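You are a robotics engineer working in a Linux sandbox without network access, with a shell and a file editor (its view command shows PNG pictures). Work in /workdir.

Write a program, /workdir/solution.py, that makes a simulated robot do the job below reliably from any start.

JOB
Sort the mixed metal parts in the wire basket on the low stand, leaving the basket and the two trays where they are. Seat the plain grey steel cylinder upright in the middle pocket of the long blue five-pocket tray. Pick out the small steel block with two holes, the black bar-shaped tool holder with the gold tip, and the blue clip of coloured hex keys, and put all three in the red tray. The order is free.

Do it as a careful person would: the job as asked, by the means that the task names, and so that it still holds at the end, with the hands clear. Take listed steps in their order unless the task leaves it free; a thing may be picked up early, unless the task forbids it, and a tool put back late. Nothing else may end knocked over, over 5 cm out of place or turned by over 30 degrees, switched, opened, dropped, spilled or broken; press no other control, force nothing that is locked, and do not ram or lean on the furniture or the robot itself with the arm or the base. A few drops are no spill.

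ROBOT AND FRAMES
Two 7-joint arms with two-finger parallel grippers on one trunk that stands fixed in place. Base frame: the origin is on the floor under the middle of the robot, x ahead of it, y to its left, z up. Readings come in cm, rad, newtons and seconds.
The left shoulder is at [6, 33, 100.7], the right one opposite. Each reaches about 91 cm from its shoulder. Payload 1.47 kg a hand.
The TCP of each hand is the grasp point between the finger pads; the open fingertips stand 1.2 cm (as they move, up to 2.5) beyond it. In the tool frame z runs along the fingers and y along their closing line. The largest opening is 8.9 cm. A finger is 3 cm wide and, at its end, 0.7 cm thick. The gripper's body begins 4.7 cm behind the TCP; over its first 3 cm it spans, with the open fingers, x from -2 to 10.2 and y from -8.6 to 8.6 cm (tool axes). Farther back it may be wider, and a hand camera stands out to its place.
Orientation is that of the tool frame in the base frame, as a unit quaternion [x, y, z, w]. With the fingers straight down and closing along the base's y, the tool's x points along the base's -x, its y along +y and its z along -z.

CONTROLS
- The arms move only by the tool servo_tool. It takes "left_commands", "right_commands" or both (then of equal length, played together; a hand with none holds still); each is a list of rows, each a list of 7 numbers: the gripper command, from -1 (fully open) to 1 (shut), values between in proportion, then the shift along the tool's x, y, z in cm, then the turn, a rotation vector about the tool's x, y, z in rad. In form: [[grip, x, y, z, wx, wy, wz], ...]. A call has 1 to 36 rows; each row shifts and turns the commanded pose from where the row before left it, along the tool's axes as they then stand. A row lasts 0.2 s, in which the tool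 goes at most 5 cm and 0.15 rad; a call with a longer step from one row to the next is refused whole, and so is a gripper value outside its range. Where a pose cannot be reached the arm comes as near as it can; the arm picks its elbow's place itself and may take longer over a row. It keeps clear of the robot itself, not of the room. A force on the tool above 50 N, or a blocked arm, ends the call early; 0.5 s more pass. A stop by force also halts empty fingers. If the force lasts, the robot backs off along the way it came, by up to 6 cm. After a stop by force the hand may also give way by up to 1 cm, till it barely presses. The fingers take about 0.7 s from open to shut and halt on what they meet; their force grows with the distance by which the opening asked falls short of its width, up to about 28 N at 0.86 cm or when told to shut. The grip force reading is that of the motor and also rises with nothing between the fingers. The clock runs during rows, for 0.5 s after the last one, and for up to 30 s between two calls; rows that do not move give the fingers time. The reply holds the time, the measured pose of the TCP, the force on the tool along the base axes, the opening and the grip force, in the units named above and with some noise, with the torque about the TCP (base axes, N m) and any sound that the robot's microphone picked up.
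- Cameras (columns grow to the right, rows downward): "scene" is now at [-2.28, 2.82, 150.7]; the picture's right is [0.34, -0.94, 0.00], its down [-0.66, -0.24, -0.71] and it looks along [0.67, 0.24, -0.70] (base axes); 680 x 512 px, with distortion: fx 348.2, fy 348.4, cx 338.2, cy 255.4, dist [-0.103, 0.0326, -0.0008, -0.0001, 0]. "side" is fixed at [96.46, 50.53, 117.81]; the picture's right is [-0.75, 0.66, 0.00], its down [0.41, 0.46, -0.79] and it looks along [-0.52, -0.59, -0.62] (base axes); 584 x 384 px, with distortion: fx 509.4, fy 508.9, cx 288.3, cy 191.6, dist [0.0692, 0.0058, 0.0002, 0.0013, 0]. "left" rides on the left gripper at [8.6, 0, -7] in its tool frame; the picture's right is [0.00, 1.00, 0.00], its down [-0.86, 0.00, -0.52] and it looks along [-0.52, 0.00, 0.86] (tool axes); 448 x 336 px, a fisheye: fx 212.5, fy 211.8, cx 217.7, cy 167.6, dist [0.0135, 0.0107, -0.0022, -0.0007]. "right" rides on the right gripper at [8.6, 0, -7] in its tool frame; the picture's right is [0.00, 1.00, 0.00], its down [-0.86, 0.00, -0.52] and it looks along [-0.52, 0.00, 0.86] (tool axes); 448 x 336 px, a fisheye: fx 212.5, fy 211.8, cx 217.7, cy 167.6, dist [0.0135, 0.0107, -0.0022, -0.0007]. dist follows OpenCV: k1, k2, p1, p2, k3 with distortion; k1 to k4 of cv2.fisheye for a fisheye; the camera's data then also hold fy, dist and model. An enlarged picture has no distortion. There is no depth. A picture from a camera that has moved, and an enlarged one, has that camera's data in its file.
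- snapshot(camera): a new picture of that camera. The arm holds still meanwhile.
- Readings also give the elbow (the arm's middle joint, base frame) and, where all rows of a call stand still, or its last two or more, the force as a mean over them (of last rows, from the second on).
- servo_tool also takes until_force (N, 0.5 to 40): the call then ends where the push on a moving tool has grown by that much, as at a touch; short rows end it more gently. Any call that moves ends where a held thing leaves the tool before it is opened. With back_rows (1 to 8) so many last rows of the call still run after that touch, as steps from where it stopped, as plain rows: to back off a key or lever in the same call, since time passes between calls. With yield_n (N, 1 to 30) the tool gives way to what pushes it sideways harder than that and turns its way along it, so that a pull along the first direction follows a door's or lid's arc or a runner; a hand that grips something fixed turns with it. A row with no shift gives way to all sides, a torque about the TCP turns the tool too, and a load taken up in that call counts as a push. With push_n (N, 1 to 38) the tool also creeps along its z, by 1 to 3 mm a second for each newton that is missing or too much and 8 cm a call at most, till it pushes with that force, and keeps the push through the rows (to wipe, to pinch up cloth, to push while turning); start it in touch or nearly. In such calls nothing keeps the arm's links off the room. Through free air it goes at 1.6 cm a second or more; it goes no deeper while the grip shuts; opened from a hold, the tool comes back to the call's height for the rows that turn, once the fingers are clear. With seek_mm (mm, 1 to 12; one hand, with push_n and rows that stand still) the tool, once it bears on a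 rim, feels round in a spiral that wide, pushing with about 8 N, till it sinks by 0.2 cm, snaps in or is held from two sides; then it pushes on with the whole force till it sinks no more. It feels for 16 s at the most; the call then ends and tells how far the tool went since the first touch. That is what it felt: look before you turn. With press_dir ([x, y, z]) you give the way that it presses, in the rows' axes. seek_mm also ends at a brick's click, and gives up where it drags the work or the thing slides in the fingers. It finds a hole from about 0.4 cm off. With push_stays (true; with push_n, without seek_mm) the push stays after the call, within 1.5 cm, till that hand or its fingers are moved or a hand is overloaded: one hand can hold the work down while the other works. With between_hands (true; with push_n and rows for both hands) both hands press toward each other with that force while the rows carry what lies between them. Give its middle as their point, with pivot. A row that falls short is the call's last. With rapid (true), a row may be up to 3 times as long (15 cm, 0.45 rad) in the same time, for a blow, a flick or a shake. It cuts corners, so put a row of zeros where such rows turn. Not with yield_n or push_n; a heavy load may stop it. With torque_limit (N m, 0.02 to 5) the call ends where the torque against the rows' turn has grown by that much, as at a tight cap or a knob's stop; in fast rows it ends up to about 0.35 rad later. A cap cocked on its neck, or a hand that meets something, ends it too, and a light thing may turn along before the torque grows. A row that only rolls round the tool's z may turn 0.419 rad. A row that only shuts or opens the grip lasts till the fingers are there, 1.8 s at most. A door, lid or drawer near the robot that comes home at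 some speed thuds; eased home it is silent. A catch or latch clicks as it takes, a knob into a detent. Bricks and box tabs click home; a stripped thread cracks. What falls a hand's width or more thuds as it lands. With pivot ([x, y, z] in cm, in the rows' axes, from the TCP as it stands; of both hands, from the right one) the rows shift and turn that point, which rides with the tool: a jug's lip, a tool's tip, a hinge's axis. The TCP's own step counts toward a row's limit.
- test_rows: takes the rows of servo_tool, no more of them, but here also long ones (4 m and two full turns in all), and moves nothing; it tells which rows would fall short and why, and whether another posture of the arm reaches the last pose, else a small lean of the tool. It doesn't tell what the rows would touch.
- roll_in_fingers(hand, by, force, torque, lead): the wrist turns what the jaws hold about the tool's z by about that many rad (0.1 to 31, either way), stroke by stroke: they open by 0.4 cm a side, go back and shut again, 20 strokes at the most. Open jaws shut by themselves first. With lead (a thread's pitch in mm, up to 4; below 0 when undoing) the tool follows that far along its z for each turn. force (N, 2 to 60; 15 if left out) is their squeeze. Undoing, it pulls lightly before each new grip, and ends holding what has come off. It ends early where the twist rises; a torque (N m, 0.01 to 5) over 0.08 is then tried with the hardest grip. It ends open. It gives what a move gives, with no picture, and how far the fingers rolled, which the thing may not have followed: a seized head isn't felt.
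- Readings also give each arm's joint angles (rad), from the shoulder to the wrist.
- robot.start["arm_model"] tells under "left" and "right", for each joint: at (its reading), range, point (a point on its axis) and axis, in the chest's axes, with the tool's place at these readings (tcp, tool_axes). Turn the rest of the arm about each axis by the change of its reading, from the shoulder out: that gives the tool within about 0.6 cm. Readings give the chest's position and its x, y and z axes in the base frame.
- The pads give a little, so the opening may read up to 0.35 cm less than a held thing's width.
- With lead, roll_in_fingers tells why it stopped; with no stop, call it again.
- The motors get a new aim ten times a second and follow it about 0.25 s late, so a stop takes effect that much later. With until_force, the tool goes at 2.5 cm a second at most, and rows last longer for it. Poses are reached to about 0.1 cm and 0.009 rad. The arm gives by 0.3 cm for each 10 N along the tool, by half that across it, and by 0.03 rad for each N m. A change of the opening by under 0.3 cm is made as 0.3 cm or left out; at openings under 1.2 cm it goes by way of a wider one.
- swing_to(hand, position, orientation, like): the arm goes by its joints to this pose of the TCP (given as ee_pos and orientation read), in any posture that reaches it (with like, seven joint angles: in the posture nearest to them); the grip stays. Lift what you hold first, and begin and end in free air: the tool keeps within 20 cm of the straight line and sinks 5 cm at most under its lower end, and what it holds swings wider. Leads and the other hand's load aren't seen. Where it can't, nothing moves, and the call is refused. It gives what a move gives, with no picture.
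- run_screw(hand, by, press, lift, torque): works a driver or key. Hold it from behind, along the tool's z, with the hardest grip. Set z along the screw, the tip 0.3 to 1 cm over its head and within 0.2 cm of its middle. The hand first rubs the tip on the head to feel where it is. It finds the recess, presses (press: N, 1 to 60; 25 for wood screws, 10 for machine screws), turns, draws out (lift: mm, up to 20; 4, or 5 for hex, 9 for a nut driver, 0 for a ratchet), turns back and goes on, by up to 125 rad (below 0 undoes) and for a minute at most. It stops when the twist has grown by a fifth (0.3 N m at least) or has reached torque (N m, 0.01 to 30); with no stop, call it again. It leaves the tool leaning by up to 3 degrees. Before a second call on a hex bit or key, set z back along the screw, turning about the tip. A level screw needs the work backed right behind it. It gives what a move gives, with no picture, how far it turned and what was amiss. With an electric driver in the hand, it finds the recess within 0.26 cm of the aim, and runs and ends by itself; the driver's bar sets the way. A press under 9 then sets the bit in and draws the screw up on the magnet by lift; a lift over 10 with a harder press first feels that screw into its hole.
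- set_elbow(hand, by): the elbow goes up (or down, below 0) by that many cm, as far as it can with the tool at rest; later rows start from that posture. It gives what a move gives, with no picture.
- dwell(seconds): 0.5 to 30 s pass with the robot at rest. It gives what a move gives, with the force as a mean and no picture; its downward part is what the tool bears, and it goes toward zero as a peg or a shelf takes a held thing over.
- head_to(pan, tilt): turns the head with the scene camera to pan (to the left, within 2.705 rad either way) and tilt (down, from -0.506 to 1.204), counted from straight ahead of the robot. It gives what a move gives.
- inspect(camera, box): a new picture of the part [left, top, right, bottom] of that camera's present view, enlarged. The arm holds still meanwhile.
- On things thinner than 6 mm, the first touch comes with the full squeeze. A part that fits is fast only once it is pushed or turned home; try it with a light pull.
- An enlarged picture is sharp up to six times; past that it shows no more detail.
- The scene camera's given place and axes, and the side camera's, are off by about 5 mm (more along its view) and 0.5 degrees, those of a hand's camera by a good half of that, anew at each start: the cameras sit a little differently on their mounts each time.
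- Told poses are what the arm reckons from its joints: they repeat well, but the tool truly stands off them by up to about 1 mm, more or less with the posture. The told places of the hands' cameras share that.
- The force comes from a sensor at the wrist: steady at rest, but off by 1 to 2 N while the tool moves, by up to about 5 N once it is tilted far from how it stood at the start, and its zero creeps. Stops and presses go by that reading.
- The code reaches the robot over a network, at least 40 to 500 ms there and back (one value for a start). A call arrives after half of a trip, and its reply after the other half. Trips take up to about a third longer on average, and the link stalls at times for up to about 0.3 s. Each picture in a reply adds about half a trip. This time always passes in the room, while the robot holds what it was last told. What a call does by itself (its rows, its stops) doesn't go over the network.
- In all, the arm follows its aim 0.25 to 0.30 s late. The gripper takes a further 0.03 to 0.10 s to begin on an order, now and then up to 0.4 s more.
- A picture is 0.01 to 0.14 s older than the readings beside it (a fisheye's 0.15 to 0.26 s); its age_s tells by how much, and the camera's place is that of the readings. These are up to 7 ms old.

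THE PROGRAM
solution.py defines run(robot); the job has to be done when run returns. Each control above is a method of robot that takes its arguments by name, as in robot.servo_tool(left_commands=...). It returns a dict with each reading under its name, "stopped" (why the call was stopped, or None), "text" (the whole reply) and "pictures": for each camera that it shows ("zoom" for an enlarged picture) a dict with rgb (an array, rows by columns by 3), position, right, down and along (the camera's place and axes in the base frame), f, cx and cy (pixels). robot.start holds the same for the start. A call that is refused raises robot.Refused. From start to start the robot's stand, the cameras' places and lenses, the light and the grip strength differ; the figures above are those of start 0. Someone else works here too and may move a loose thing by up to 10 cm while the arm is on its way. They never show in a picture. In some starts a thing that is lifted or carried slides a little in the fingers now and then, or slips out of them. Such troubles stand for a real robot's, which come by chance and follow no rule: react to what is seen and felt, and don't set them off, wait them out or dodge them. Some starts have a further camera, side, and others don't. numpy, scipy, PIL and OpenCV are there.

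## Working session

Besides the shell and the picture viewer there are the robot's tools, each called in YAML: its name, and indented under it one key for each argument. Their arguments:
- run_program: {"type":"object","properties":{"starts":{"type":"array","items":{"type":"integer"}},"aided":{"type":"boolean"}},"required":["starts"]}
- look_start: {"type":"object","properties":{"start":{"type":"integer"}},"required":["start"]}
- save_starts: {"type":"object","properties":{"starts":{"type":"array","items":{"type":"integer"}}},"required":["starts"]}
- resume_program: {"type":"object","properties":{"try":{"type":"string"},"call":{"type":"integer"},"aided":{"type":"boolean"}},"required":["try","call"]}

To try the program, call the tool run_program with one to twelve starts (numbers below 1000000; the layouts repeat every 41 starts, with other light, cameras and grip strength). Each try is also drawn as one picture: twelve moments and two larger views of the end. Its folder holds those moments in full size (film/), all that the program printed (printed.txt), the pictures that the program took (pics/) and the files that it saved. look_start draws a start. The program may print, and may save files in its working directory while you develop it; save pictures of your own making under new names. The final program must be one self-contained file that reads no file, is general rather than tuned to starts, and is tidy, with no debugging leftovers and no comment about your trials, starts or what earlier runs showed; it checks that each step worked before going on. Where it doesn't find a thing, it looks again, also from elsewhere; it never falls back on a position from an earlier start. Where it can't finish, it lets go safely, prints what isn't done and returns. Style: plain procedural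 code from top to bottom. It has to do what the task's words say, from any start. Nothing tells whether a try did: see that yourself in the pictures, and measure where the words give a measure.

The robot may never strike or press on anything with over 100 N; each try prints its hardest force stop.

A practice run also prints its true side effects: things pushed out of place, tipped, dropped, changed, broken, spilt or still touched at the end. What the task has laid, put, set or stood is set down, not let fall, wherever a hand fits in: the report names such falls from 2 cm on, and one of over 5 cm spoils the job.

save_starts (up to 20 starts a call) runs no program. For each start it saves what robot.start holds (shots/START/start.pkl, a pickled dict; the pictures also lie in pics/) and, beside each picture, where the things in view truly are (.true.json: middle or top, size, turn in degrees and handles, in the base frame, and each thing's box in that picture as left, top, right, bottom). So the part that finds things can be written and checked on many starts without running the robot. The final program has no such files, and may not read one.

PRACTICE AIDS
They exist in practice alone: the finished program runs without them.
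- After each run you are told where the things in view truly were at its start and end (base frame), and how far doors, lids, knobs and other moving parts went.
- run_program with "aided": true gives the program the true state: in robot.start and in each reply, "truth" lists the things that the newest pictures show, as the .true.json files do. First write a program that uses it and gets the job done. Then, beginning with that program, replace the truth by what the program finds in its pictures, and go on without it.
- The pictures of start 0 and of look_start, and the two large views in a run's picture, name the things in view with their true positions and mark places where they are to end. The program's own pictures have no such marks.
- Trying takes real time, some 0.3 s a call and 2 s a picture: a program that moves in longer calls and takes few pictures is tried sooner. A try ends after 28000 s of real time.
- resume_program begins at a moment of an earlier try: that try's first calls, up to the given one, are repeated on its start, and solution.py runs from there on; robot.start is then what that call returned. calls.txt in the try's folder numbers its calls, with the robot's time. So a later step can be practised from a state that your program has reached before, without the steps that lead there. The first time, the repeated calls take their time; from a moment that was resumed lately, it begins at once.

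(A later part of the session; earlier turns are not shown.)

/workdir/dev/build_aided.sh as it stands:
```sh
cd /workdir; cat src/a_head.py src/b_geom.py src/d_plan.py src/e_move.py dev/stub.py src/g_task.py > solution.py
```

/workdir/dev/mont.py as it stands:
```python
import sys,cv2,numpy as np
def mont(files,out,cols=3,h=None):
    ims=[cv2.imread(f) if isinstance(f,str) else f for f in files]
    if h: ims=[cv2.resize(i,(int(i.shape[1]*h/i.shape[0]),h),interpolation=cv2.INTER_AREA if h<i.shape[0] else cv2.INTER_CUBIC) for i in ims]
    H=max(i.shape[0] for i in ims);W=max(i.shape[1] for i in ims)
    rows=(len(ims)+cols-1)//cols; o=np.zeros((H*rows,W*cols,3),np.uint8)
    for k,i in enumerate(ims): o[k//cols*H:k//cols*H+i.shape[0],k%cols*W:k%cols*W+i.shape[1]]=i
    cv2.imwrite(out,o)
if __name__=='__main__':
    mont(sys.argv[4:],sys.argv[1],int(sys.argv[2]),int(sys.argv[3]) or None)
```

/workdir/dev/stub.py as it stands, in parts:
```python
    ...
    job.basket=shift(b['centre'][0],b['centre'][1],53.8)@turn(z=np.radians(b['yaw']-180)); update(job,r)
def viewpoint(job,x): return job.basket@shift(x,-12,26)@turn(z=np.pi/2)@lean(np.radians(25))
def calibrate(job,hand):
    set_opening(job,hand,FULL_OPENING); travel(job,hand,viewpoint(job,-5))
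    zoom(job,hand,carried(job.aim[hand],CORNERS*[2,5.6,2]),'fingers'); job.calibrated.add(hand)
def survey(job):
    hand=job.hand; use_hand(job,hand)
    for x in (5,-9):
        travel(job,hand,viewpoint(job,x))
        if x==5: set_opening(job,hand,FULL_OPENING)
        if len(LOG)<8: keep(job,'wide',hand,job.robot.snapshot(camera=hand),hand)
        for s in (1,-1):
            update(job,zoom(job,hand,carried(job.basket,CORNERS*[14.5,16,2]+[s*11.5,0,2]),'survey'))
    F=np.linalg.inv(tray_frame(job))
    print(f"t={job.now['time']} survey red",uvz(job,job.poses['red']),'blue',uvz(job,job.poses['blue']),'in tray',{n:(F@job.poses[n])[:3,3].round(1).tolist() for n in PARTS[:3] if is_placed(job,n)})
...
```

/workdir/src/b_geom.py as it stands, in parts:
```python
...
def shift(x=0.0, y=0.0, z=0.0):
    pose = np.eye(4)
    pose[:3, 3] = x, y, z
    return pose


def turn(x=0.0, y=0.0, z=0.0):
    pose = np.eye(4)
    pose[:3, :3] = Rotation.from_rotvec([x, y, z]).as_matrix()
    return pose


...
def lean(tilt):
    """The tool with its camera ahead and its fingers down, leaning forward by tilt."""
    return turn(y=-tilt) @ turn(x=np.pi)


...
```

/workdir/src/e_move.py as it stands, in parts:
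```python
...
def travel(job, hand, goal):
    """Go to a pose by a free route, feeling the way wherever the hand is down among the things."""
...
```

```bash
cd /workdir; python3 - <<'E'
s=open('dev/stub.py').read()
s=s.replace("def viewpoint(job,x): return job.basket@shift(x,-12,26)@turn(z=np.pi/2)@lean(np.radians(25))","""def viewpoint(job,x):
    tool=job.basket@shift(x,-12,26)@turn(z=np.pi/2)@lean(np.radians(25))
    return tool""")
s=s.replace("for x in (5,-9):","for x in (2,-12):").replace("if x==5:","if x==2:")
open('dev/stub.py','w').write(s)
E
sh dev/build_aided.sh; cat runs/011_start2/calls.txt | tr '\n' ';'; ls -la --time-style=full-iso runs/011_start2/pics/*.png | awk '{print $7,$9}' | cut -c1-8,19-| tr '\n' ' '; python3 dev/mont.py tmp/m.png 4 448 $(ls runs/011_start2/pics/*.png | tail -n +5)
```

```text
1 3.5 s servo_tool;2 6.5 s servo_tool;3 8.7 s servo_tool;4 12.8 s swing_to;5 15.7 s servo_tool;6 20.0 s swing_to;7 21.2 s head_to;8 21.4 s snapshot;9 21.7 s inspect;10 23.1 s servo_tool;11 28.0 s servo_tool;12 28.1 s inspect;13 30.3 s servo_tool;14 31.6 s servo_tool;15 31.8 s snapshot;16 32.0 s inspect;17 32.2 s inspect;18 34.8 s servo_tool;19 35.0 s snapshot;20 35.2 s inspect;21 35.5 s inspect;22 42.5 s servo_tool;23 43.8 s servo_tool;24 48.7 s servo_tool;25 48.9 s inspect;26 50.7 s servo_tool;27 55.6 s servo_tool;28 58.1 s servo_tool;29 58.3 s inspect;30 61.3 s servo_tool;31 62.8 s servo_tool;32 64.0 s servo_tool;33 69.1 s servo_tool;34 69.2 s inspect;35 71.0 s servo_tool;36 72.7 s servo_tool;37 75.1 s servo_tool;38 76.6 s servo_tool;39 78.5 s servo_tool;00:00:00 runs/011_start2/pics/000_left.png 00:00:00 runs/011_start2/pics/000_right.png 00:00:00 runs/011_start2/pics/000_scene.png 00:00:00 runs/011_start2/pics/000_side.png 00:00:00 runs/011_start2/pics/011_scene.png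 00:00:00 runs/011_start2/pics/012_zoom.png 00:00:00 runs/011_start2/pics/016_zoom.png 00:00:00 runs/011_start2/pics/019_right.png 00:00:00 runs/011_start2/pics/020_zoom.png 00:00:00 runs/011_start2/pics/021_zoom.png 00:00:00 runs/011_start2/pics/024_right.png 00:00:00 runs/011_start2/pics/025_zoom.png 00:00:00 runs/011_start2/pics/026_zoom.png 00:00:00 runs/011_start2/pics/032_zoom.png 00:00:00 runs/011_start2/pics/037_zoom.png 00:00:00 runs/011_start2/pics/044_zoom.png 
```

View /workdir/tmp/m.png

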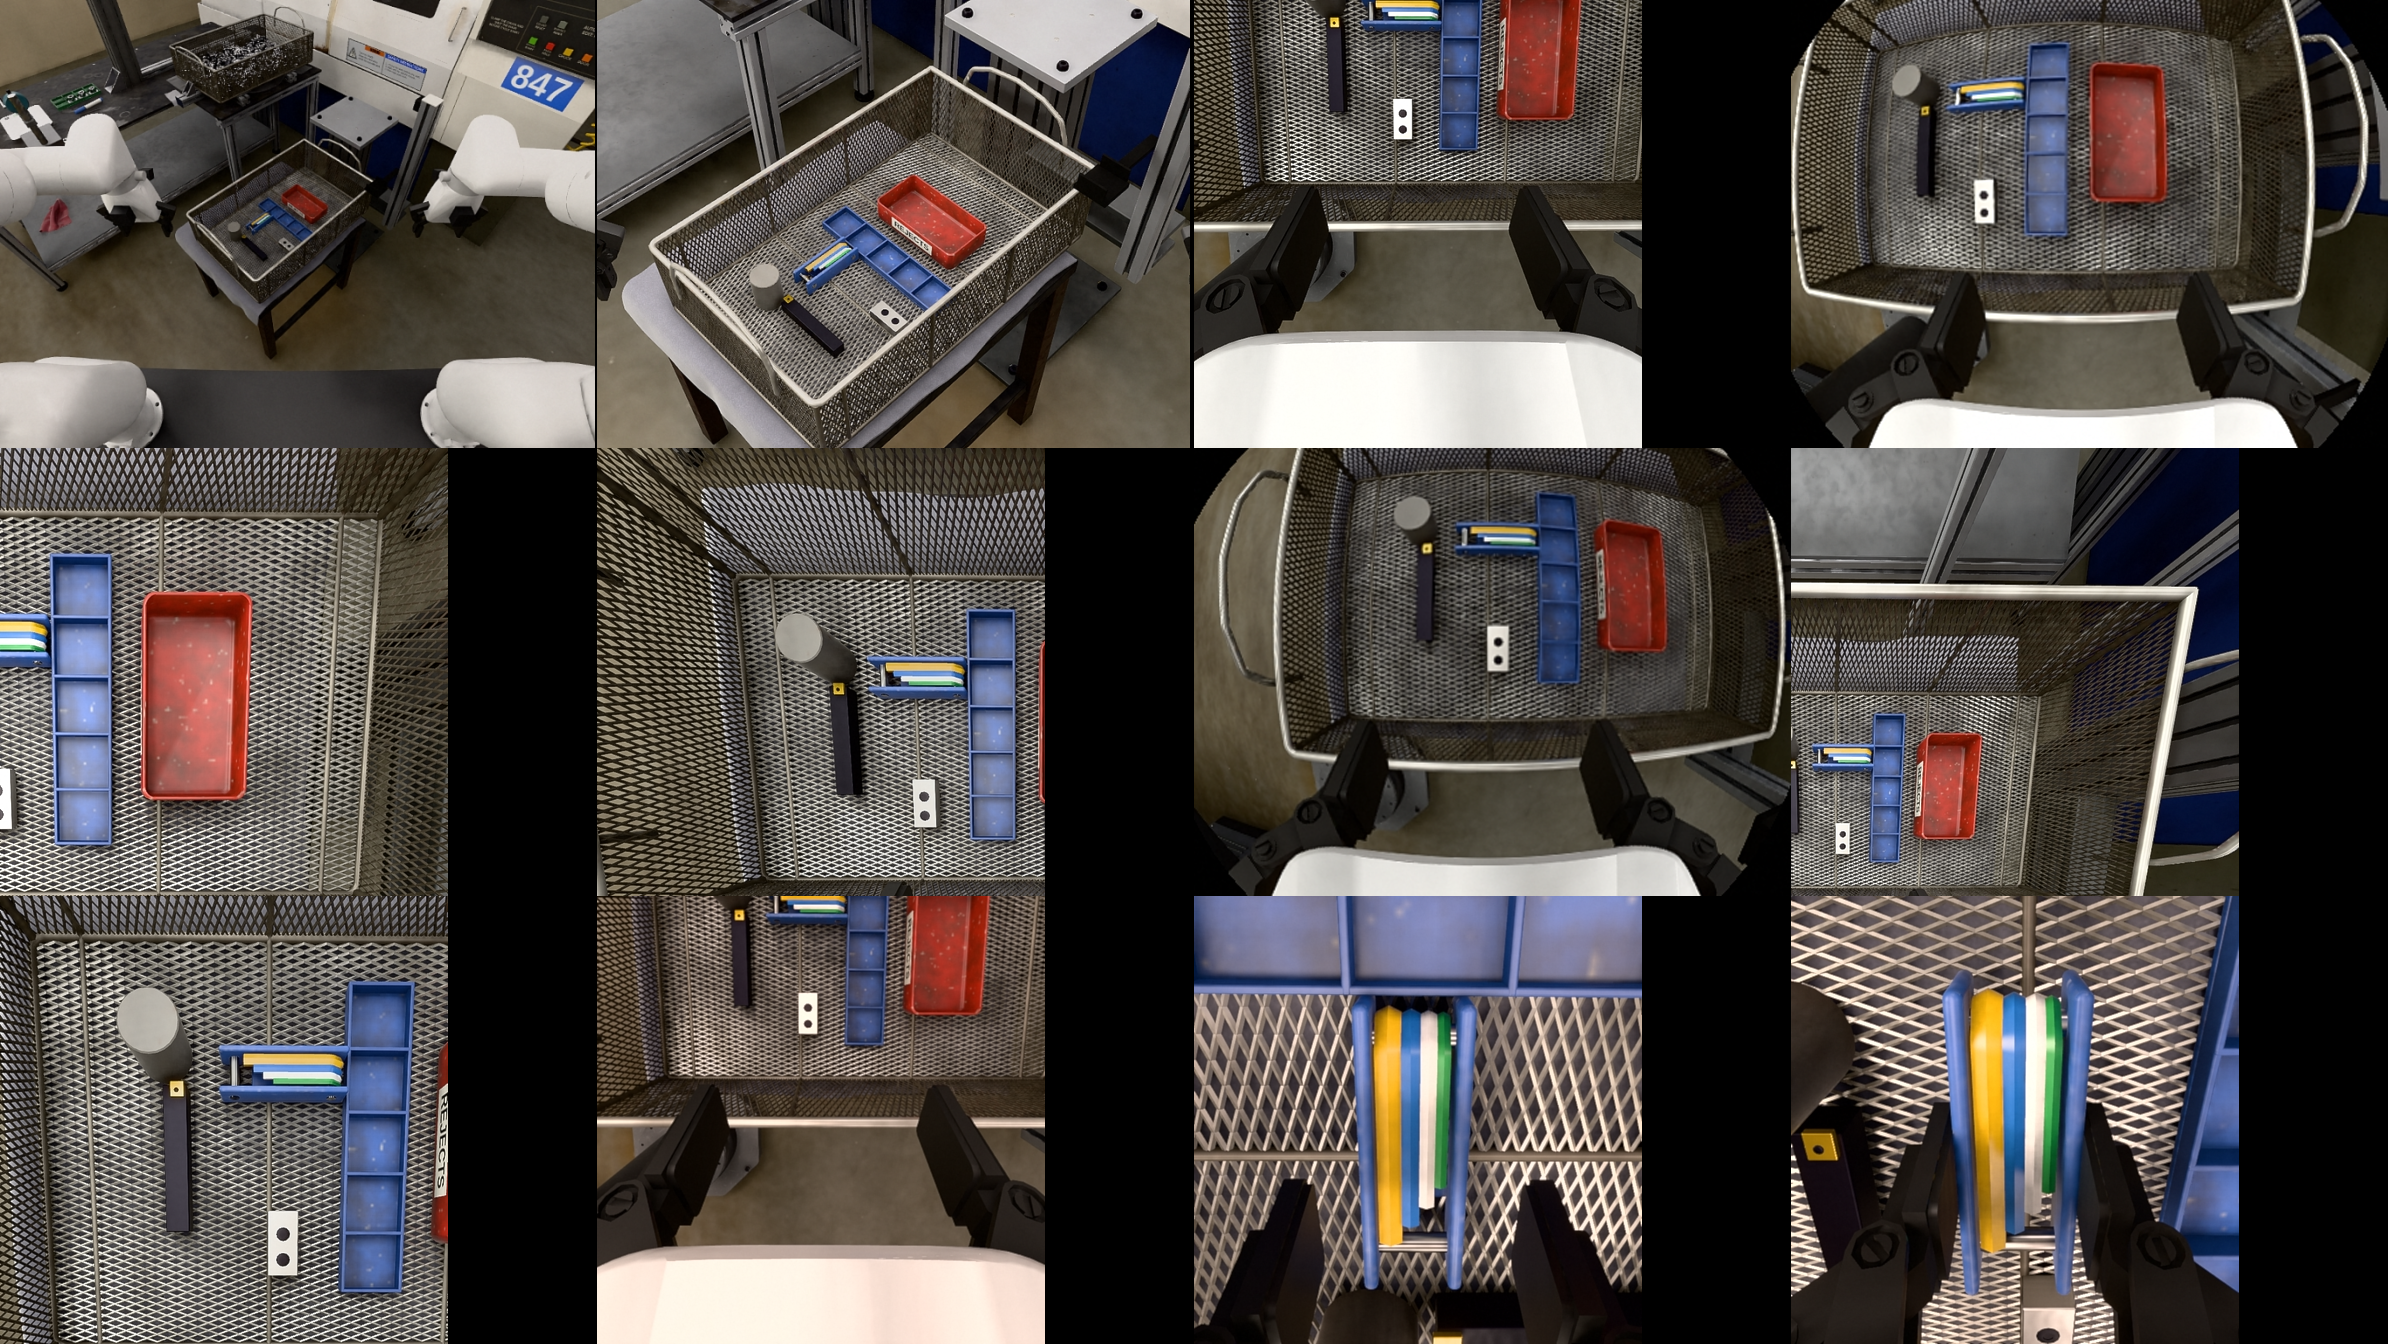

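run_program:
  starts: [2,3,4,5]
  aided: true

```text
start 2: the program ran to its end; ended at 1135 s after 474 calls; force stops 0; side effects: none; picture: runs/012_start2/film.png
truly, at the start (base frame, cm): steel blank middle [67.7, 20.7, 56.8], turned 135.0 degrees; blue tray third pocket top [75.0, 2.7, 54.2], turned -135.0 degrees; spare chuck jaw middle [63.4, 2.3, 54.7], turned 135.0 degrees; reject tray middle [82.0, -4.2, 55.8], turned -135.0 degrees; turning tool holder middle [62.1, 13.7, 55.0], turned 135.0 degrees; hex key set middle [73.3, 12.3, 55.2], turned 135.0 degrees; bright parts basket middle [74.0, 3.1, 64.1], turned 135.0 degrees; pocket tray middle [75.0, 2.7, 54.6], turned -135.0 degrees; stand mat middle [71.8, 9.9, 52.7], its own corners [[109.8, 5.3, 53.1], [69.7, 44.7, 48.4], [36.8, 11.5, 47.6], [76.1, -27.8, 53.1]], 96% lying open
truly, at the end (base frame, cm): steel blank middle [75.1, 2.7, 57.2], turned 105.0 degrees; blue tray third pocket top [75.1, 2.7, 54.2], turned -136.0 degrees; spare chuck jaw middle [67.2, 3.5, 54.7], turned 135.0 degrees; reject tray middle [82.2, -4.1, 55.8], turned -135.0 degrees; turning tool holder middle [66.0, 9.2, 55.0], turned 135.0 degrees; hex key set middle [82.9, -0.9, 55.6], turned -142.0 degrees
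 survey red (u-10.8 v0.6 z2.0 az-135 t0) blue (u-0.9 v0.6 z0.8 az-136 t0) in tray {'keys': [2.8, 1.8, 1.5]}
t=887.6 holder right final cost 3.83 pick (u9.9 v-4.1 z3.3 az45 t31) place (u-11.9 v-5.2 z4.3 az45 t27) drop 0.0
    J [0.424, 1.229, 0.182, 1.459, -0.178, -0.058, -0.169]
Trouble: the right hand was stopped on its way stopped in row 12 (right hand): the arm was blocked; the commanded pose is now the measured one 917.2
    in hand holder [2.48 0.02 4.17] planned [ 2.42 -0.    4.13] tilt 0 F [0.2, -0.5, -3.0] J [0.442, 1.29, 0.166, 1.41, -0.168, -0.075, -0.171]
t=947.1 survey red (u-10.8 v0.6 z2.0 az-135 t0) blue (u-0.9 v0.6 z0.8 az-136 t0) in tray {'keys': [2.8, 1.8, 1.5]}
t=947.1 holder right final cost 3.83 pick (u9.9 v-4.1 z3.3 az45 t31) place (u-11.9 v-5.2 z4.3 az45 t27) drop 0.0
    J [0.428, 1.229, 0.176, 1.45, -0.188, -0.044, -0.15]
Trouble: the right hand was stopped on its way stopped in row 12 (right hand): the arm was blocked (forearm on something outside); the commanded pose is now the measured one 976.9
    in hand holder [ 2.15 -0.05  4.1 ] planned [ 2.42 -0.    4.13] tilt 0 F [0.1, -0.4, -3.2] J [0.436, 1.288, 0.169, 1.408, -0.183, -0.07, -0.159]
t=1006.9 survey red (u-10.8 v0.6 z2.0 az-135 t0) blue (u-0.9 v0.6 z0.8 az-136 t0) in tray {'keys': [2.8, 1.8, 1.5]}
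t=1006.9 holder right final cost 3.83 pick (u9.8 v-4.0 z3.3 az45 t31) place (u-11.9 v-5.2 z4.3 az45 t27) drop 0.0
    J [0.429, 1.232, 0.173, 1.445, -0.197, -0.042, -0.136]
Trouble: the right hand was stopped on its way stopped in row 12 (right hand): the arm was blocked; the commanded pose is now the measured one 1037.5
    in hand holder [2.4  0.02 4.17] planned [ 2.42 -0.    4.13] tilt 0 F [0.4, -0.6, -2.9] J [0.438, 1.286, 0.168, 1.412, -0.195, -0.068, -0.143]
t=1067.3 survey red (u-10.8 v0.7 z2.0 az-135 t0) blue (u-1.0 v0.5 z0.8 az-136 t0) in tray {'keys': [2.8, 1.8, 1.5]}
t=1067.3 holder right final cost 4.84 pick (u10.0 v-4.2 z3.3 az45 t27) place (u-12.0 v-5.3 z4.8 az45 t27) drop 1.2
    J [0.44, 1.22, 0.169, 1.417, -0.213, 0.065, -0.112]
Trouble: the right hand was stopped on its way stopped in row 12 (right hand): the arm was blocked; the commanded pose is now the measured one 1098.2
    in hand holder [ 2.66 -0.    3.89] planned [ 2.7  -0.    3.95] tilt 0 F [0.5, -0.7, -3.1] J [0.442, 1.239, 0.155, 1.459, -0.194, 0.0, -0.129]
t=1129.5 survey red (u-10.8 v0.7 z2.0 az-135 t0) blue (u-1.0 v0.5 z0.8 az-136 t0) in tray {'keys': [2.8, 1.8, 1.5]}
Not done: ['block', 'holder']

start 3: the program ran to its end; ended at 891 s after 412 calls; force stops 0; side effects: none; picture: runs/012_start3/film.png
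truly, at the start (base frame, cm): steel blank middle [64.1, 17.2, 56.8], turned 135.0 degrees; blue tray third pocket top [71.5, -0.8, 54.2], turned -135.0 degrees; spare chuck jaw middle [59.9, -1.2, 54.7], turned 135.0 degrees; reject tray middle [78.5, -7.8, 55.8], turned -135.0 degrees; turning tool holder middle [58.6, 10.2, 55.0], turned 135.0 degrees; hex key set middle [69.8, 8.7, 55.2], turned 135.0 degrees; bright parts basket middle [70.5, -0.5, 64.1], turned 135.0 degrees; stand mat middle [68.3, 6.4, 52.7], its own corners [[106.3, 1.7, 53.1], [66.1, 41.2, 48.4], [33.3, 7.9, 47.6], [72.6, -31.3, 53.1]], 96% lying open; pocket tray middle [71.5, -0.8, 54.6], turned -135.0 degrees
truly, at the end (base frame, cm): steel blank middle [71.4, -1.1, 57.2], turned 115.0 degrees; blue tray third pocket top [71.3, -1.1, 54.2], turned -135.0 degrees; spare chuck jaw middle [75.5, -12.6, 55.1], turned 135.0 degrees; reject tray middle [78.4, -8.3, 55.8], turned -135.0 degrees; turning tool holder middle [76.2, -8.6, 55.4], turned 135.0 degrees; hex key set middle [66.4, 7.5, 55.2], turned -164.0 degrees
anned [-0.79  0.    2.27] tilt 0 F [-0.3, -0.5, -1.8] J [0.656, 1.321, -0.166, 1.218, -1.044, 0.073, 1.426]
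t=722.2 survey red (u-11.1 v0.0 z2.0 az-135 t0) blue (u-1.0 v0.1 z0.8 az-135 t0) in tray {'holder': [-1.8, 1.3, 1.2]}
t=722.2 keys right final cost 6.94 pick (u8.8 v2.2 z3.7 az15 t35) place (u-10.6 v1.9 z6.2 az45 t35) drop 0.0
    J [0.651, 1.255, -0.15, 1.279, -1.065, 0.086, 1.421]
Trouble: the right hand was stopped on its way stopped in row 13 (right hand): the arm was blocked (forearm on something outside); the commanded pose is now the measured one 741.9
    in hand keys [-0.86 -0.06  2.62] planned [-0.79  0.    2.27] tilt 1 F [-0.2, -0.5, -1.8] J [0.667, 1.323, -0.182, 1.225, -1.002, 0.063, 1.395]
t=766.6 survey red (u-11.1 v0.0 z2.0 az-135 t0) blue (u-1.0 v0.1 z0.8 az-135 t0) in tray {'holder': [-1.8, 1.3, 1.2]}
t=766.6 keys right final cost 6.94 pick (u8.9 v2.3 z3.7 az15 t35) place (u-10.6 v1.9 z6.2 az45 t35) drop 0.0
    J [0.688, 1.26, -0.202, 1.288, -1.004, 0.054, 1.41]
Trouble: the right hand was stopped on its way stopped in row 13 (right hand): the arm was blocked; the commanded pose is now the measured one 786.1
    in hand keys [-0.72 -0.08  2.29] planned [-0.79  0.    2.27] tilt 1 F [0.1, -0.4, -1.7] J [0.665, 1.321, -0.176, 1.227, -1.012, 0.066, 1.393]
t=811.0 survey red (u-11.1 v0.0 z2.0 az-135 t0) blue (u-1.0 v0.1 z0.8 az-135 t0) in tray {'holder': [-1.8, 1.3, 1.2]}
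t=811.0 block right final cost 7.89 pick (u5.1 v-5.1 z3.5 az45 t8) place (u-11.6 v-5.2 z6.0 az45 t8) drop 0.0
    J [0.14, 1.22, 0.48, 1.349, -0.712, 0.609, 0.101]
Trouble: the steel block has slipped from the fingers stopped in row 1 (right hand): the held thing left the tool; the commanded pose is now the measured one 828.3
   moved block (u5.2 v-5.1 z3.9 az45 t-0) -> (u5.1 v-4.8 z0.9 az47 t0) tilt 0
t=838.9 survey red (u-11.1 v0.0 z2.0 az-135 t0) blue (u-1.0 v0.1 z0.8 az-135 t0) in tray {'holder': [-1.8, 1.3, 1.2]}
t=838.9 block right final cost 7.89 pick (u5.1 v-5.0 z3.5 az47 t8) place (u-11.6 v-5.2 z6.0 az45 t8) drop 0.0
    J [0.138, 1.225, 0.483, 1.339, -0.71, 0.609, 0.056]
    in hand block [-0.26 -0.02  3.27] planned [-0.17  0.    2.64] tilt 2 F [-0.1, -0.5, -1.8] J [0.026, 1.388, 0.515, 0.887, -0.562, 0.862, -0.318]
   moved block (u-12.1 v-5.0 z2.4 az45 t-0) -> (u-12.1 v-5.0 z1.3 az45 t0) tilt 0
t=885.1 survey red (u-11.1 v0.0 z2.0 az-135 t0) blue (u-1.0 v0.1 z0.8 az-135 t0) in tray {'block': [-5.1, -1.0, 1.0], 'holder': [-1.9, 1.3, 1.2]}
Not done: ['keys']

start 4: the program ran to its end; ended at 353 s after 164 calls; force stops 0; side effects: none; picture: runs/012_start4/film.png
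truly, at the start (base frame, cm): steel blank middle [60.6, 20.7, 56.8], turned 135.0 degrees; blue tray third pocket top [67.9, 2.7, 54.2], turned -135.0 degrees; spare chuck jaw middle [56.4, 2.3, 54.7], turned 135.0 degrees; reject tray middle [75.0, -4.2, 55.8], turned -135.0 degrees; turning tool holder middle [55.0, 13.7, 55.0], turned 135.0 degrees; hex key set middle [66.2, 12.3, 55.2], turned 135.0 degrees; bright parts basket middle [67.0, 3.1, 64.1], turned 135.0 degrees; stand mat middle [64.7, 9.9, 52.7], its own corners [[102.7, 5.3, 53.1], [62.6, 44.7, 48.4], [29.8, 11.5, 47.6], [69.1, -27.8, 53.1]], 96% lying open; pocket tray middle [67.9, 2.7, 54.6], turned -135.0 degrees
truly, at the end (base frame, cm): steel blank middle [67.9, 2.7, 57.2], turned 135.0 degrees; blue tray third pocket top [67.9, 2.7, 54.2], turned -135.0 degrees; spare chuck jaw middle [73.5, -9.7, 55.1], turned 135.0 degrees; reject tray middle [75.0, -4.2, 55.8], turned -135.0 degrees; turning tool holder middle [74.0, -5.9, 55.4], turned 134.0 degrees; hex key set middle [75.2, -0.6, 55.6], turned 45.0 degrees
) in tray {}
t=90.4 keys right final cost -0.68 pick (u7.0 v5.2 z3.7 az46 t27) place (u-10.6 v2.0 z4.0 az45 t27) drop 0.0
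    J [0.538, 1.318, 0.134, 1.18, -0.058, 0.192, -0.213]
    in hand keys [-0.14 -0.01  2.8 ] planned [-0.11 -0.    2.53] tilt 0 F [1.2, 0.6, -2.1] J [0.209, 1.393, 0.286, 1.016, -0.087, 0.342, -0.511]
t=142.2 survey red (u-10.9 v0.5 z2.0 az-135 t0) blue (u-0.9 v0.4 z0.8 az-135 t0) in tray {'keys': [2.5, 0.2, 1.5]}
    J [0.26, 1.408, 0.239, 0.955, -0.079, 0.436, -0.468]
   moved keys (u-10.7 v2.9 z1.8 az45 t0) -> (u-8.5 v3.2 z1.8 az45 t0) tilt 0
t=169.3 survey red (u-10.9 v0.6 z2.0 az-135 t0) blue (u-0.9 v0.5 z0.8 az-135 t0) in tray {'keys': [2.5, 2.4, 1.5]}
t=169.3 block right final cost 0.01 pick (u7.1 v-7.8 z3.0 az45 t8) place (u-11.9 v-4.2 z3.3 az45 t8) drop 0.0
    J [0.527, 1.033, 0.084, 1.623, -0.113, 0.354, -0.12]
    in hand block [-0.4  -0.02  2.28] planned [-0.49  0.    2.08] tilt 1 F [0.8, 0.1, -2.0] J [0.264, 1.325, 0.14, 0.991, -0.103, 0.709, -0.424]
t=213.3 survey red (u-10.9 v0.6 z2.0 az-135 t0) blue (u-0.9 v0.5 z0.8 az-135 t0) in tray {'keys': [2.5, 2.4, 1.5], 'block': [-5.0, -0.9, 1.0]}
    J [0.316, 1.262, 0.105, 1.121, -0.065, 0.635, -0.393]
   moved block (u-11.8 v-4.4 z1.3 az45 t0) -> (u-13.8 v-4.4 z1.3 az45 t0) tilt 0
t=241.9 survey red (u-10.9 v0.6 z2.0 az-135 t0) blue (u-0.9 v0.5 z0.8 az-135 t0) in tray {'keys': [2.5, 2.4, 1.5], 'block': [-5.0, -2.9, 1.0]}
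t=241.9 holder right final cost 2.21 pick (u16.0 v-4.8 z3.2 az45 t15) place (u-11.4 v-4.5 z5.1 az45 t5) drop 0.0
    J [0.756, 1.054, 0.005, 1.632, 0.005, 0.195, -0.033]
    in hand holder [ 3.11 -0.    3.37] planned [ 3.11 -0.    3.09] tilt 13 F [0.6, -0.4, -3.4] J [0.318, 1.281, 0.063, 1.0, -0.037, 0.782, -0.428]
   moved holder (u-11.3 v-1.3 z2.6 az45 t-10) -> (u-11.2 v-1.5 z1.5 az45 t0) tilt 0
t=295.4 survey red (u-10.8 v0.6 z2.0 az-135 t0) blue (u-0.9 v0.5 z0.8 az-135 t0) in tray {'keys': [2.5, 2.4, 1.5], 'block': [-5.0, -2.9, 1.0], 'holder': [-2.1, -0.4, 1.2]}
t=295.4 cylinder left final cost 0.33 pick (u17.0 v8.0 z4.8 az-90 t0) place (u-0.9 v0.5 z5.2 az-90 t-0) drop 0.0
    J [0.237, 0.902, -0.017, 1.777, 0.023, 0.463, -1.368]
    in hand cylinder [ 0.   -0.05  1.82] planned [0.   0.   1.76] tilt 0 F [0.1, 0.2, -7.3] J [0.464, 1.377, -0.019, 0.864, 0.019, 0.902, -1.127]
t=348.0 survey red (u-10.8 v0.5 z2.0 az-135 t0) blue (u-0.9 v0.4 z0.8 az-135 t0) in tray {'keys': [2.7, 2.4, 1.5], 'block': [-4.9, -2.8, 1.0], 'holder': [-2.0, -0.5, 1.2]}
Not done: []

start 5: the program crashed; ended at 76 s after 39 calls; force stops 0; side effects: none; picture: runs/012_start5/film.png
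truly, at the start (base frame, cm): steel blank middle [67.7, 13.7, 56.8], turned 135.0 degrees; blue tray third pocket top [75.0, -4.3, 54.2], turned -135.0 degrees; spare chuck jaw middle [63.4, -4.7, 54.7], turned 135.0 degrees; reject tray middle [82.0, -11.3, 55.8], turned -135.0 degrees; turning tool holder middle [62.1, 6.7, 55.0], turned 135.0 degrees; hex key set middle [73.3, 5.2, 55.2], turned 135.0 degrees; stand mat middle [71.8, 2.9, 52.7], its own corners [[109.8, -1.8, 53.1], [69.7, 37.7, 48.4], [36.8, 4.4, 47.6], [76.1, -34.9, 53.1]], 96% lying open; bright parts basket middle [74.0, -4.0, 64.1], turned 135.0 degrees; pocket tray middle [75.0, -4.3, 54.6], turned -135.0 degrees
truly, at the end (base frame, cm): steel blank middle [67.7, 13.7, 56.8], turned 135.0 degrees; blue tray third pocket top [75.0, -4.4, 54.2], turned -135.0 degrees; spare chuck jaw middle [63.4, -4.7, 54.7], turned 135.0 degrees; reject tray middle [82.0, -11.3, 55.8], turned -135.0 degrees; turning tool holder middle [62.1, 6.7, 55.0], turned 135.0 degrees; hex key set middle [72.5, 6.4, 55.2], turned -165.0 degrees; stand mat middle [71.8, 2.9, 52.7], its own corners [[109.8, -1.8, 53.1], [69.7, 37.7, 48.4], [36.8, 4.4, 47.6], [76.1, -34.9, 53.1]], 96% lying open; bright parts basket middle [74.0, -4.0, 64.1], turned 135.0 degrees; pocket tray middle [75.0, -4.4, 54.6], turned -135.0 degrees
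t=33.2 survey red (u-10.8 v0.5 z2.0 az-135 t0) blue (u-0.9 v0.5 z0.8 az-135 t0) in tray {}
t=33.2 keys left relay cost 0.50 pick (u7.3 v6.0 z3.6 az-45 t15) place (u8.6 v5.8 z3.6 az15 t15) drop 0.0
    J [0.045, 1.435, 0.576, 0.986, -0.709, 0.646, -0.152]
    in hand keys [-0.23 -0.07  2.05] planned [-0.32 -0.    2.18] tilt 0 F [0.5, -0.2, -1.8] J [0.295, 1.379, 0.208, 0.995, -0.613, 0.637, 1.052]
Traceback (most recent call last):
  File "solution.py", line 898, in run
    survey(job)
    ~~~~~~^^^^^
  File "solution.py", line 707, in survey
    travel(job,hand,viewpoint(job,x))
    ~~~~~~^^^^^^^^^^^^^^^^^^^^^^^^^^^
  File "solution.py", line 595, in travel
    way = route(job, hand, goal)
  File "solution.py", line 590, in route
    raise Trouble(f"the {hand} hand finds no free way")
<run_path>.Trouble: the left hand finds no free way
```

```bash
cd /workdir
head -c 3800 runs/012_start2/printed.txt; echo ......; head -c 2500 runs/012_start3/printed.txt; ls runs/012_start2/film runs/012_start3/film | tr '\n' ' '
```

```text
t=34.8 survey red (u-10.8 v0.5 z2.0 az-135 t0) blue (u-0.9 v0.4 z0.8 az-135 t0) in tray {}
t=34.8 keys left relay cost 0.39 pick (u7.3 v6.0 z3.5 az-45 t8) place (u8.5 v5.8 z3.5 az45 t8) drop 0.0
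    J [-0.023, 1.386, 0.543, 1.012, -0.654, 0.771, -0.248]
    in hand keys [-0.07 -0.    2.19] planned [-0.04 -0.    2.07] tilt 0 F [-0.1, -0.2, -1.7] J [0.209, 1.363, 0.201, 0.976, -0.449, 0.784, 1.344]
t=87.4 survey red (u-10.8 v0.4 z2.0 az-135 t0) blue (u-0.9 v0.4 z0.8 az-136 t0) in tray {}
t=87.4 keys right final cost 1.29 pick (u8.5 v0.1 z3.7 az45 t35) place (u-10.3 v-2.9 z4.0 az45 t35) drop 0.0
    J [0.443, 1.349, 0.199, 1.227, -0.045, -0.01, -0.312]
    in hand keys [ 3.56 -0.07  5.18] planned [ 3.47 -0.    5.25] tilt 0 F [0.2, 0.1, -1.5] J [0.073, 1.503, 0.454, 0.927, -0.15, 0.253, -0.654]
t=140.7 survey red (u-10.8 v0.4 z2.0 az-135 t0) blue (u-0.9 v0.4 z0.8 az-136 t0) in tray {'keys': [2.6, 0.2, 1.5]}
    J [0.084, 1.485, 0.45, 0.949, -0.159, 0.25, -0.625]
   moved keys (u-10.6 v3.0 z1.8 az-134 t0) -> (u-9.2 v3.3 z1.8 az-145 t0) tilt 0
t=166.3 survey red (u-10.8 v0.6 z2.0 az-135 t0) blue (u-0.9 v0.4 z0.8 az-136 t0) in tray {'keys': [2.7, 1.6, 1.5]}
    J [0.084, 1.494, 0.452, 0.953, -0.168, 0.241, -0.618]
t=192.2 survey red (u-10.8 v0.6 z2.0 az-135 t0) blue (u-0.9 v0.5 z0.8 az-136 t0) in tray {'keys': [2.8, 1.8, 1.5]}
t=192.2 block left relay cost 0.54 pick (u7.0 v-8.2 z3.3 az45 t0) place (u7.0 v-4.7 z3.3 az45 t0) drop 0.0
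    J [0.503, 1.182, -0.014, 1.243, 0.026, 0.714, 1.262]
    in hand block [ 0.26 -0.03  2.51] planned [0.2  0.   2.44] tilt 0 F [-0.2, 0.0, -1.9] J [0.454, 1.279, -0.017, 1.114, 0.031, 0.744, 1.211]
t=235.6 survey red (u-10.8 v0.6 z2.0 az-135 t0) blue (u-0.9 v0.5 z0.8 az-136 t0) in tray {'keys': [2.8, 1.8, 1.5]}
t=235.6 block right final cost 2.50 pick (u6.8 v-5.1 z3.3 az45 t27) place (u-11.8 v-5.0 z4.2 az45 t27) drop 0.6
    J [0.354, 1.222, 0.206, 1.431, -0.241, 0.061, -0.169]
Trouble: the right hand was stopped on its way stopped in row 10 (right hand): the arm was blocked; the commanded pose is now the measured one 267.7
    in hand block [-0.36 -0.02  2.25] planned [-0.54  0.    2.38] tilt 0 F [-0.1, -0.3, -1.5] J [0.333, 1.293, 0.218, 1.356, -0.237, 0.07, -0.204]
Trouble: the steel block has shifted too far in the fingers
   moved block (u5.5 v-4.5 z3.3 az45 t-0) -> (u5.5 v-4.3 z0.9 az45 t0) tilt 0
t=291.0 survey red (u-10.8 v0.6 z2.0 az-135 t0) blue (u-0.9 v0.5 z0.8 az-136 t0) in tray {'keys': [2.8, 1.8, 1.5]}
t=291.0 block right final cost 3.00 pick (u5.5 v-4.9 z3.3 az45 t27) place (u-11.8 v-5.0 z4.2 az45 t27) drop 0.6
    J [0.33, 1.236, 0.222, 1.401, -0.227, 0.077, -0.206]
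Trouble: the right hand was stopped on its way stopped in row 9 (right hand): the arm was blocked (forearm on something outside); the commanded pose is now the measured one 315.0
    in hand block [-0.55  0.02  2.26] planned [-0.54  0.    2.38] tilt 0 F [-0.5, -0.3, -1.0] J [0.353, 1.332, 0.22, 1.265, -0.222, 0.119, -0.213]
t=340.9 survey red (u-10.8 v0.6 z2.0 az-135 t0) blue (u-0.9 v0.5 z0.8 az-136 t0) in tray {'keys': [2.8, 1.8, 1.5]}
t=340.9 block right final cost 3.00 pick (u5.5 v-3.6 z3.3 az45 t27) place (u-11.8 v-5.0 z4.2 az45 t27) drop 0.6
    J [0.344, 1.271, 0.227, 1.318, -0.208, 0.127, -0.22]
Trouble: the right hand was stopped on its way stopped in row 9 (right hand): the arm was blocked (forearm on something outside); the commanded pose is now the measured one 365.1
    in hand block [-0.62 -0.01  2.38] planned [-0.54  0.    2.38] tilt 0 F [-0.6, -0.3, -1.1] J [0.36, 1.335, 0.209, 1.265, -0.199, 0.113, -0.223]
t=390.4 survey red (u-10.8 v0.6 z2.0 az-135 t0) blue (u-0.9 v0.5 z0.8 az-136 t0) in tray {'keys': [2.8, 1.8, 1.5]}
t=390.4 holder left relay cost 0.48 pick (u16.1 v-1.2 z3.4 az45 t0) place (u11.5 v-0.2 z3.4 az45 ......
t=33.5 survey red (u-10.8 v0.5 z2.0 az-135 t0) blue (u-0.9 v0.5 z0.8 az-135 t0) in tray {}
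t=33.5 keys left relay cost 0.33 pick (u7.2 v6.0 z3.3 az-45 t0) place (u8.6 v4.3 z3.3 az15 t0) drop 0.0
    J [0.08, 1.407, 0.553, 0.941, -0.695, 0.955, -0.15]
    in hand keys [ 0.27 -0.04  1.76] planned [ 0.25 -0.    1.87] tilt 0 F [-0.1, -0.4, -1.8] J [0.131, 1.339, 0.398, 1.086, -0.543, 0.82, 0.887]
t=88.3 survey red (u-10.8 v0.5 z2.0 az-135 t0) blue (u-0.9 v0.5 z0.8 az-135 t0) in tray {}
t=88.3 keys right final cost -0.47 pick (u9.5 v3.1 z3.7 az15 t35) place (u-10.6 v1.2 z4.0 az45 t35) drop 0.0
    J [0.787, 1.285, -0.288, 1.311, -0.562, 0.012, 1.08]
Trouble: the hex key clip has slipped from the fingers stopped in row 2 (right hand): the held thing left the tool; the commanded pose is now the measured one 114.1
   moved keys (u8.9 v4.8 z5.0 az-165 t0) -> (u9.0 v4.9 z1.4 az-167 t0) tilt 0
t=125.3 survey red (u-10.8 v0.5 z2.0 az-135 t0) blue (u-0.9 v0.5 z0.8 az-135 t0) in tray {}
t=125.3 keys right final cost -0.47 pick (u9.9 v3.3 z3.7 az13 t35) place (u-10.6 v1.2 z4.0 az45 t35) drop 0.0
    J [0.817, 1.293, -0.312, 1.3, -0.541, 0.044, 1.115]
Trouble: the right hand was stopped on its way stopped in row 10 (right hand): the arm was blocked; the commanded pose is now the measured one 151.7
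    in hand keys [ 0.08 -0.04  3.22] planned [0.19 0.   2.95] tilt 1 F [0.3, -0.3, -1.3] J [0.852, 1.318, -0.367, 1.377, -0.407, -0.073, 1.005]
t=180.1 survey red (u-10.8 v0.5 z2.0 az-135 t0) blue (u-0.9 v0.5 z0.8 az-135 t0) in tray {}
t=180.1 keys right final cost -0.47 pick (u9.5 v1.4 z3.7 az15 t35) place (u-10.6 v1.2 z4.0 az45 t35) drop 0.0
    J [0.85, 1.255, -0.354, 1.426, -0.424, -0.061, 0.995]
Trouble: the right hand was stopped on its way stopped in row 10 (right hand): the arm was blocked (forearm on something outside); the commanded pose is now the measured one 206.9
    in hand keys [ 0.22 -0.12  2.99] planned [0.19 0.   2.95] tilt 0 F [0.2, -0.5, -1.5] J [0.862, 1.325, -0.372, 1.381, -0.316, -0.079, 0.929]
t=235.6 survey red (u-10.8 v0.5 z2.0 az-135 t0) blue (u-0.9 v0.5 z0.8 az-135 t0) in tray {}
t=235.6 block right final cost 0.26 pick (u7.0 v-7.0 z3.2 az45 t19) place (u-10.8 v-3.5 z3.5 az45 t19) drop 0.0
    J [0.278, 1.077, 0.216, 1.665, -0.494, 0.119, 0.049]
    in hand block [-1.69 -0.06  1.81] planned [-1.7   0.    1.86] tilt 0 F [0.1, -0.2, -1.9] J [0.023, 1.372, 0.419, 1.056, -0.41, 0.503, -0.391]
Trouble: the steel block met something on its way into the traruns/012_start2/film: 00_0s.png 01_35s.png 02_75s.png 03_121s.png 04_173s.png 05_243s.png 06_353s.png 07_504s.png 08_712s.png 09_838s.png 10_989s.png 11_1135s.png  runs/012_start3/film: 00_0s.png 01_31s.png 02_62s.png 03_103s.png 04_152s.png 05_219s.png 06_276s.png 07_391s.png 08_546s.png 09_710s.png 10_789s.png 11_891s.png 
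```

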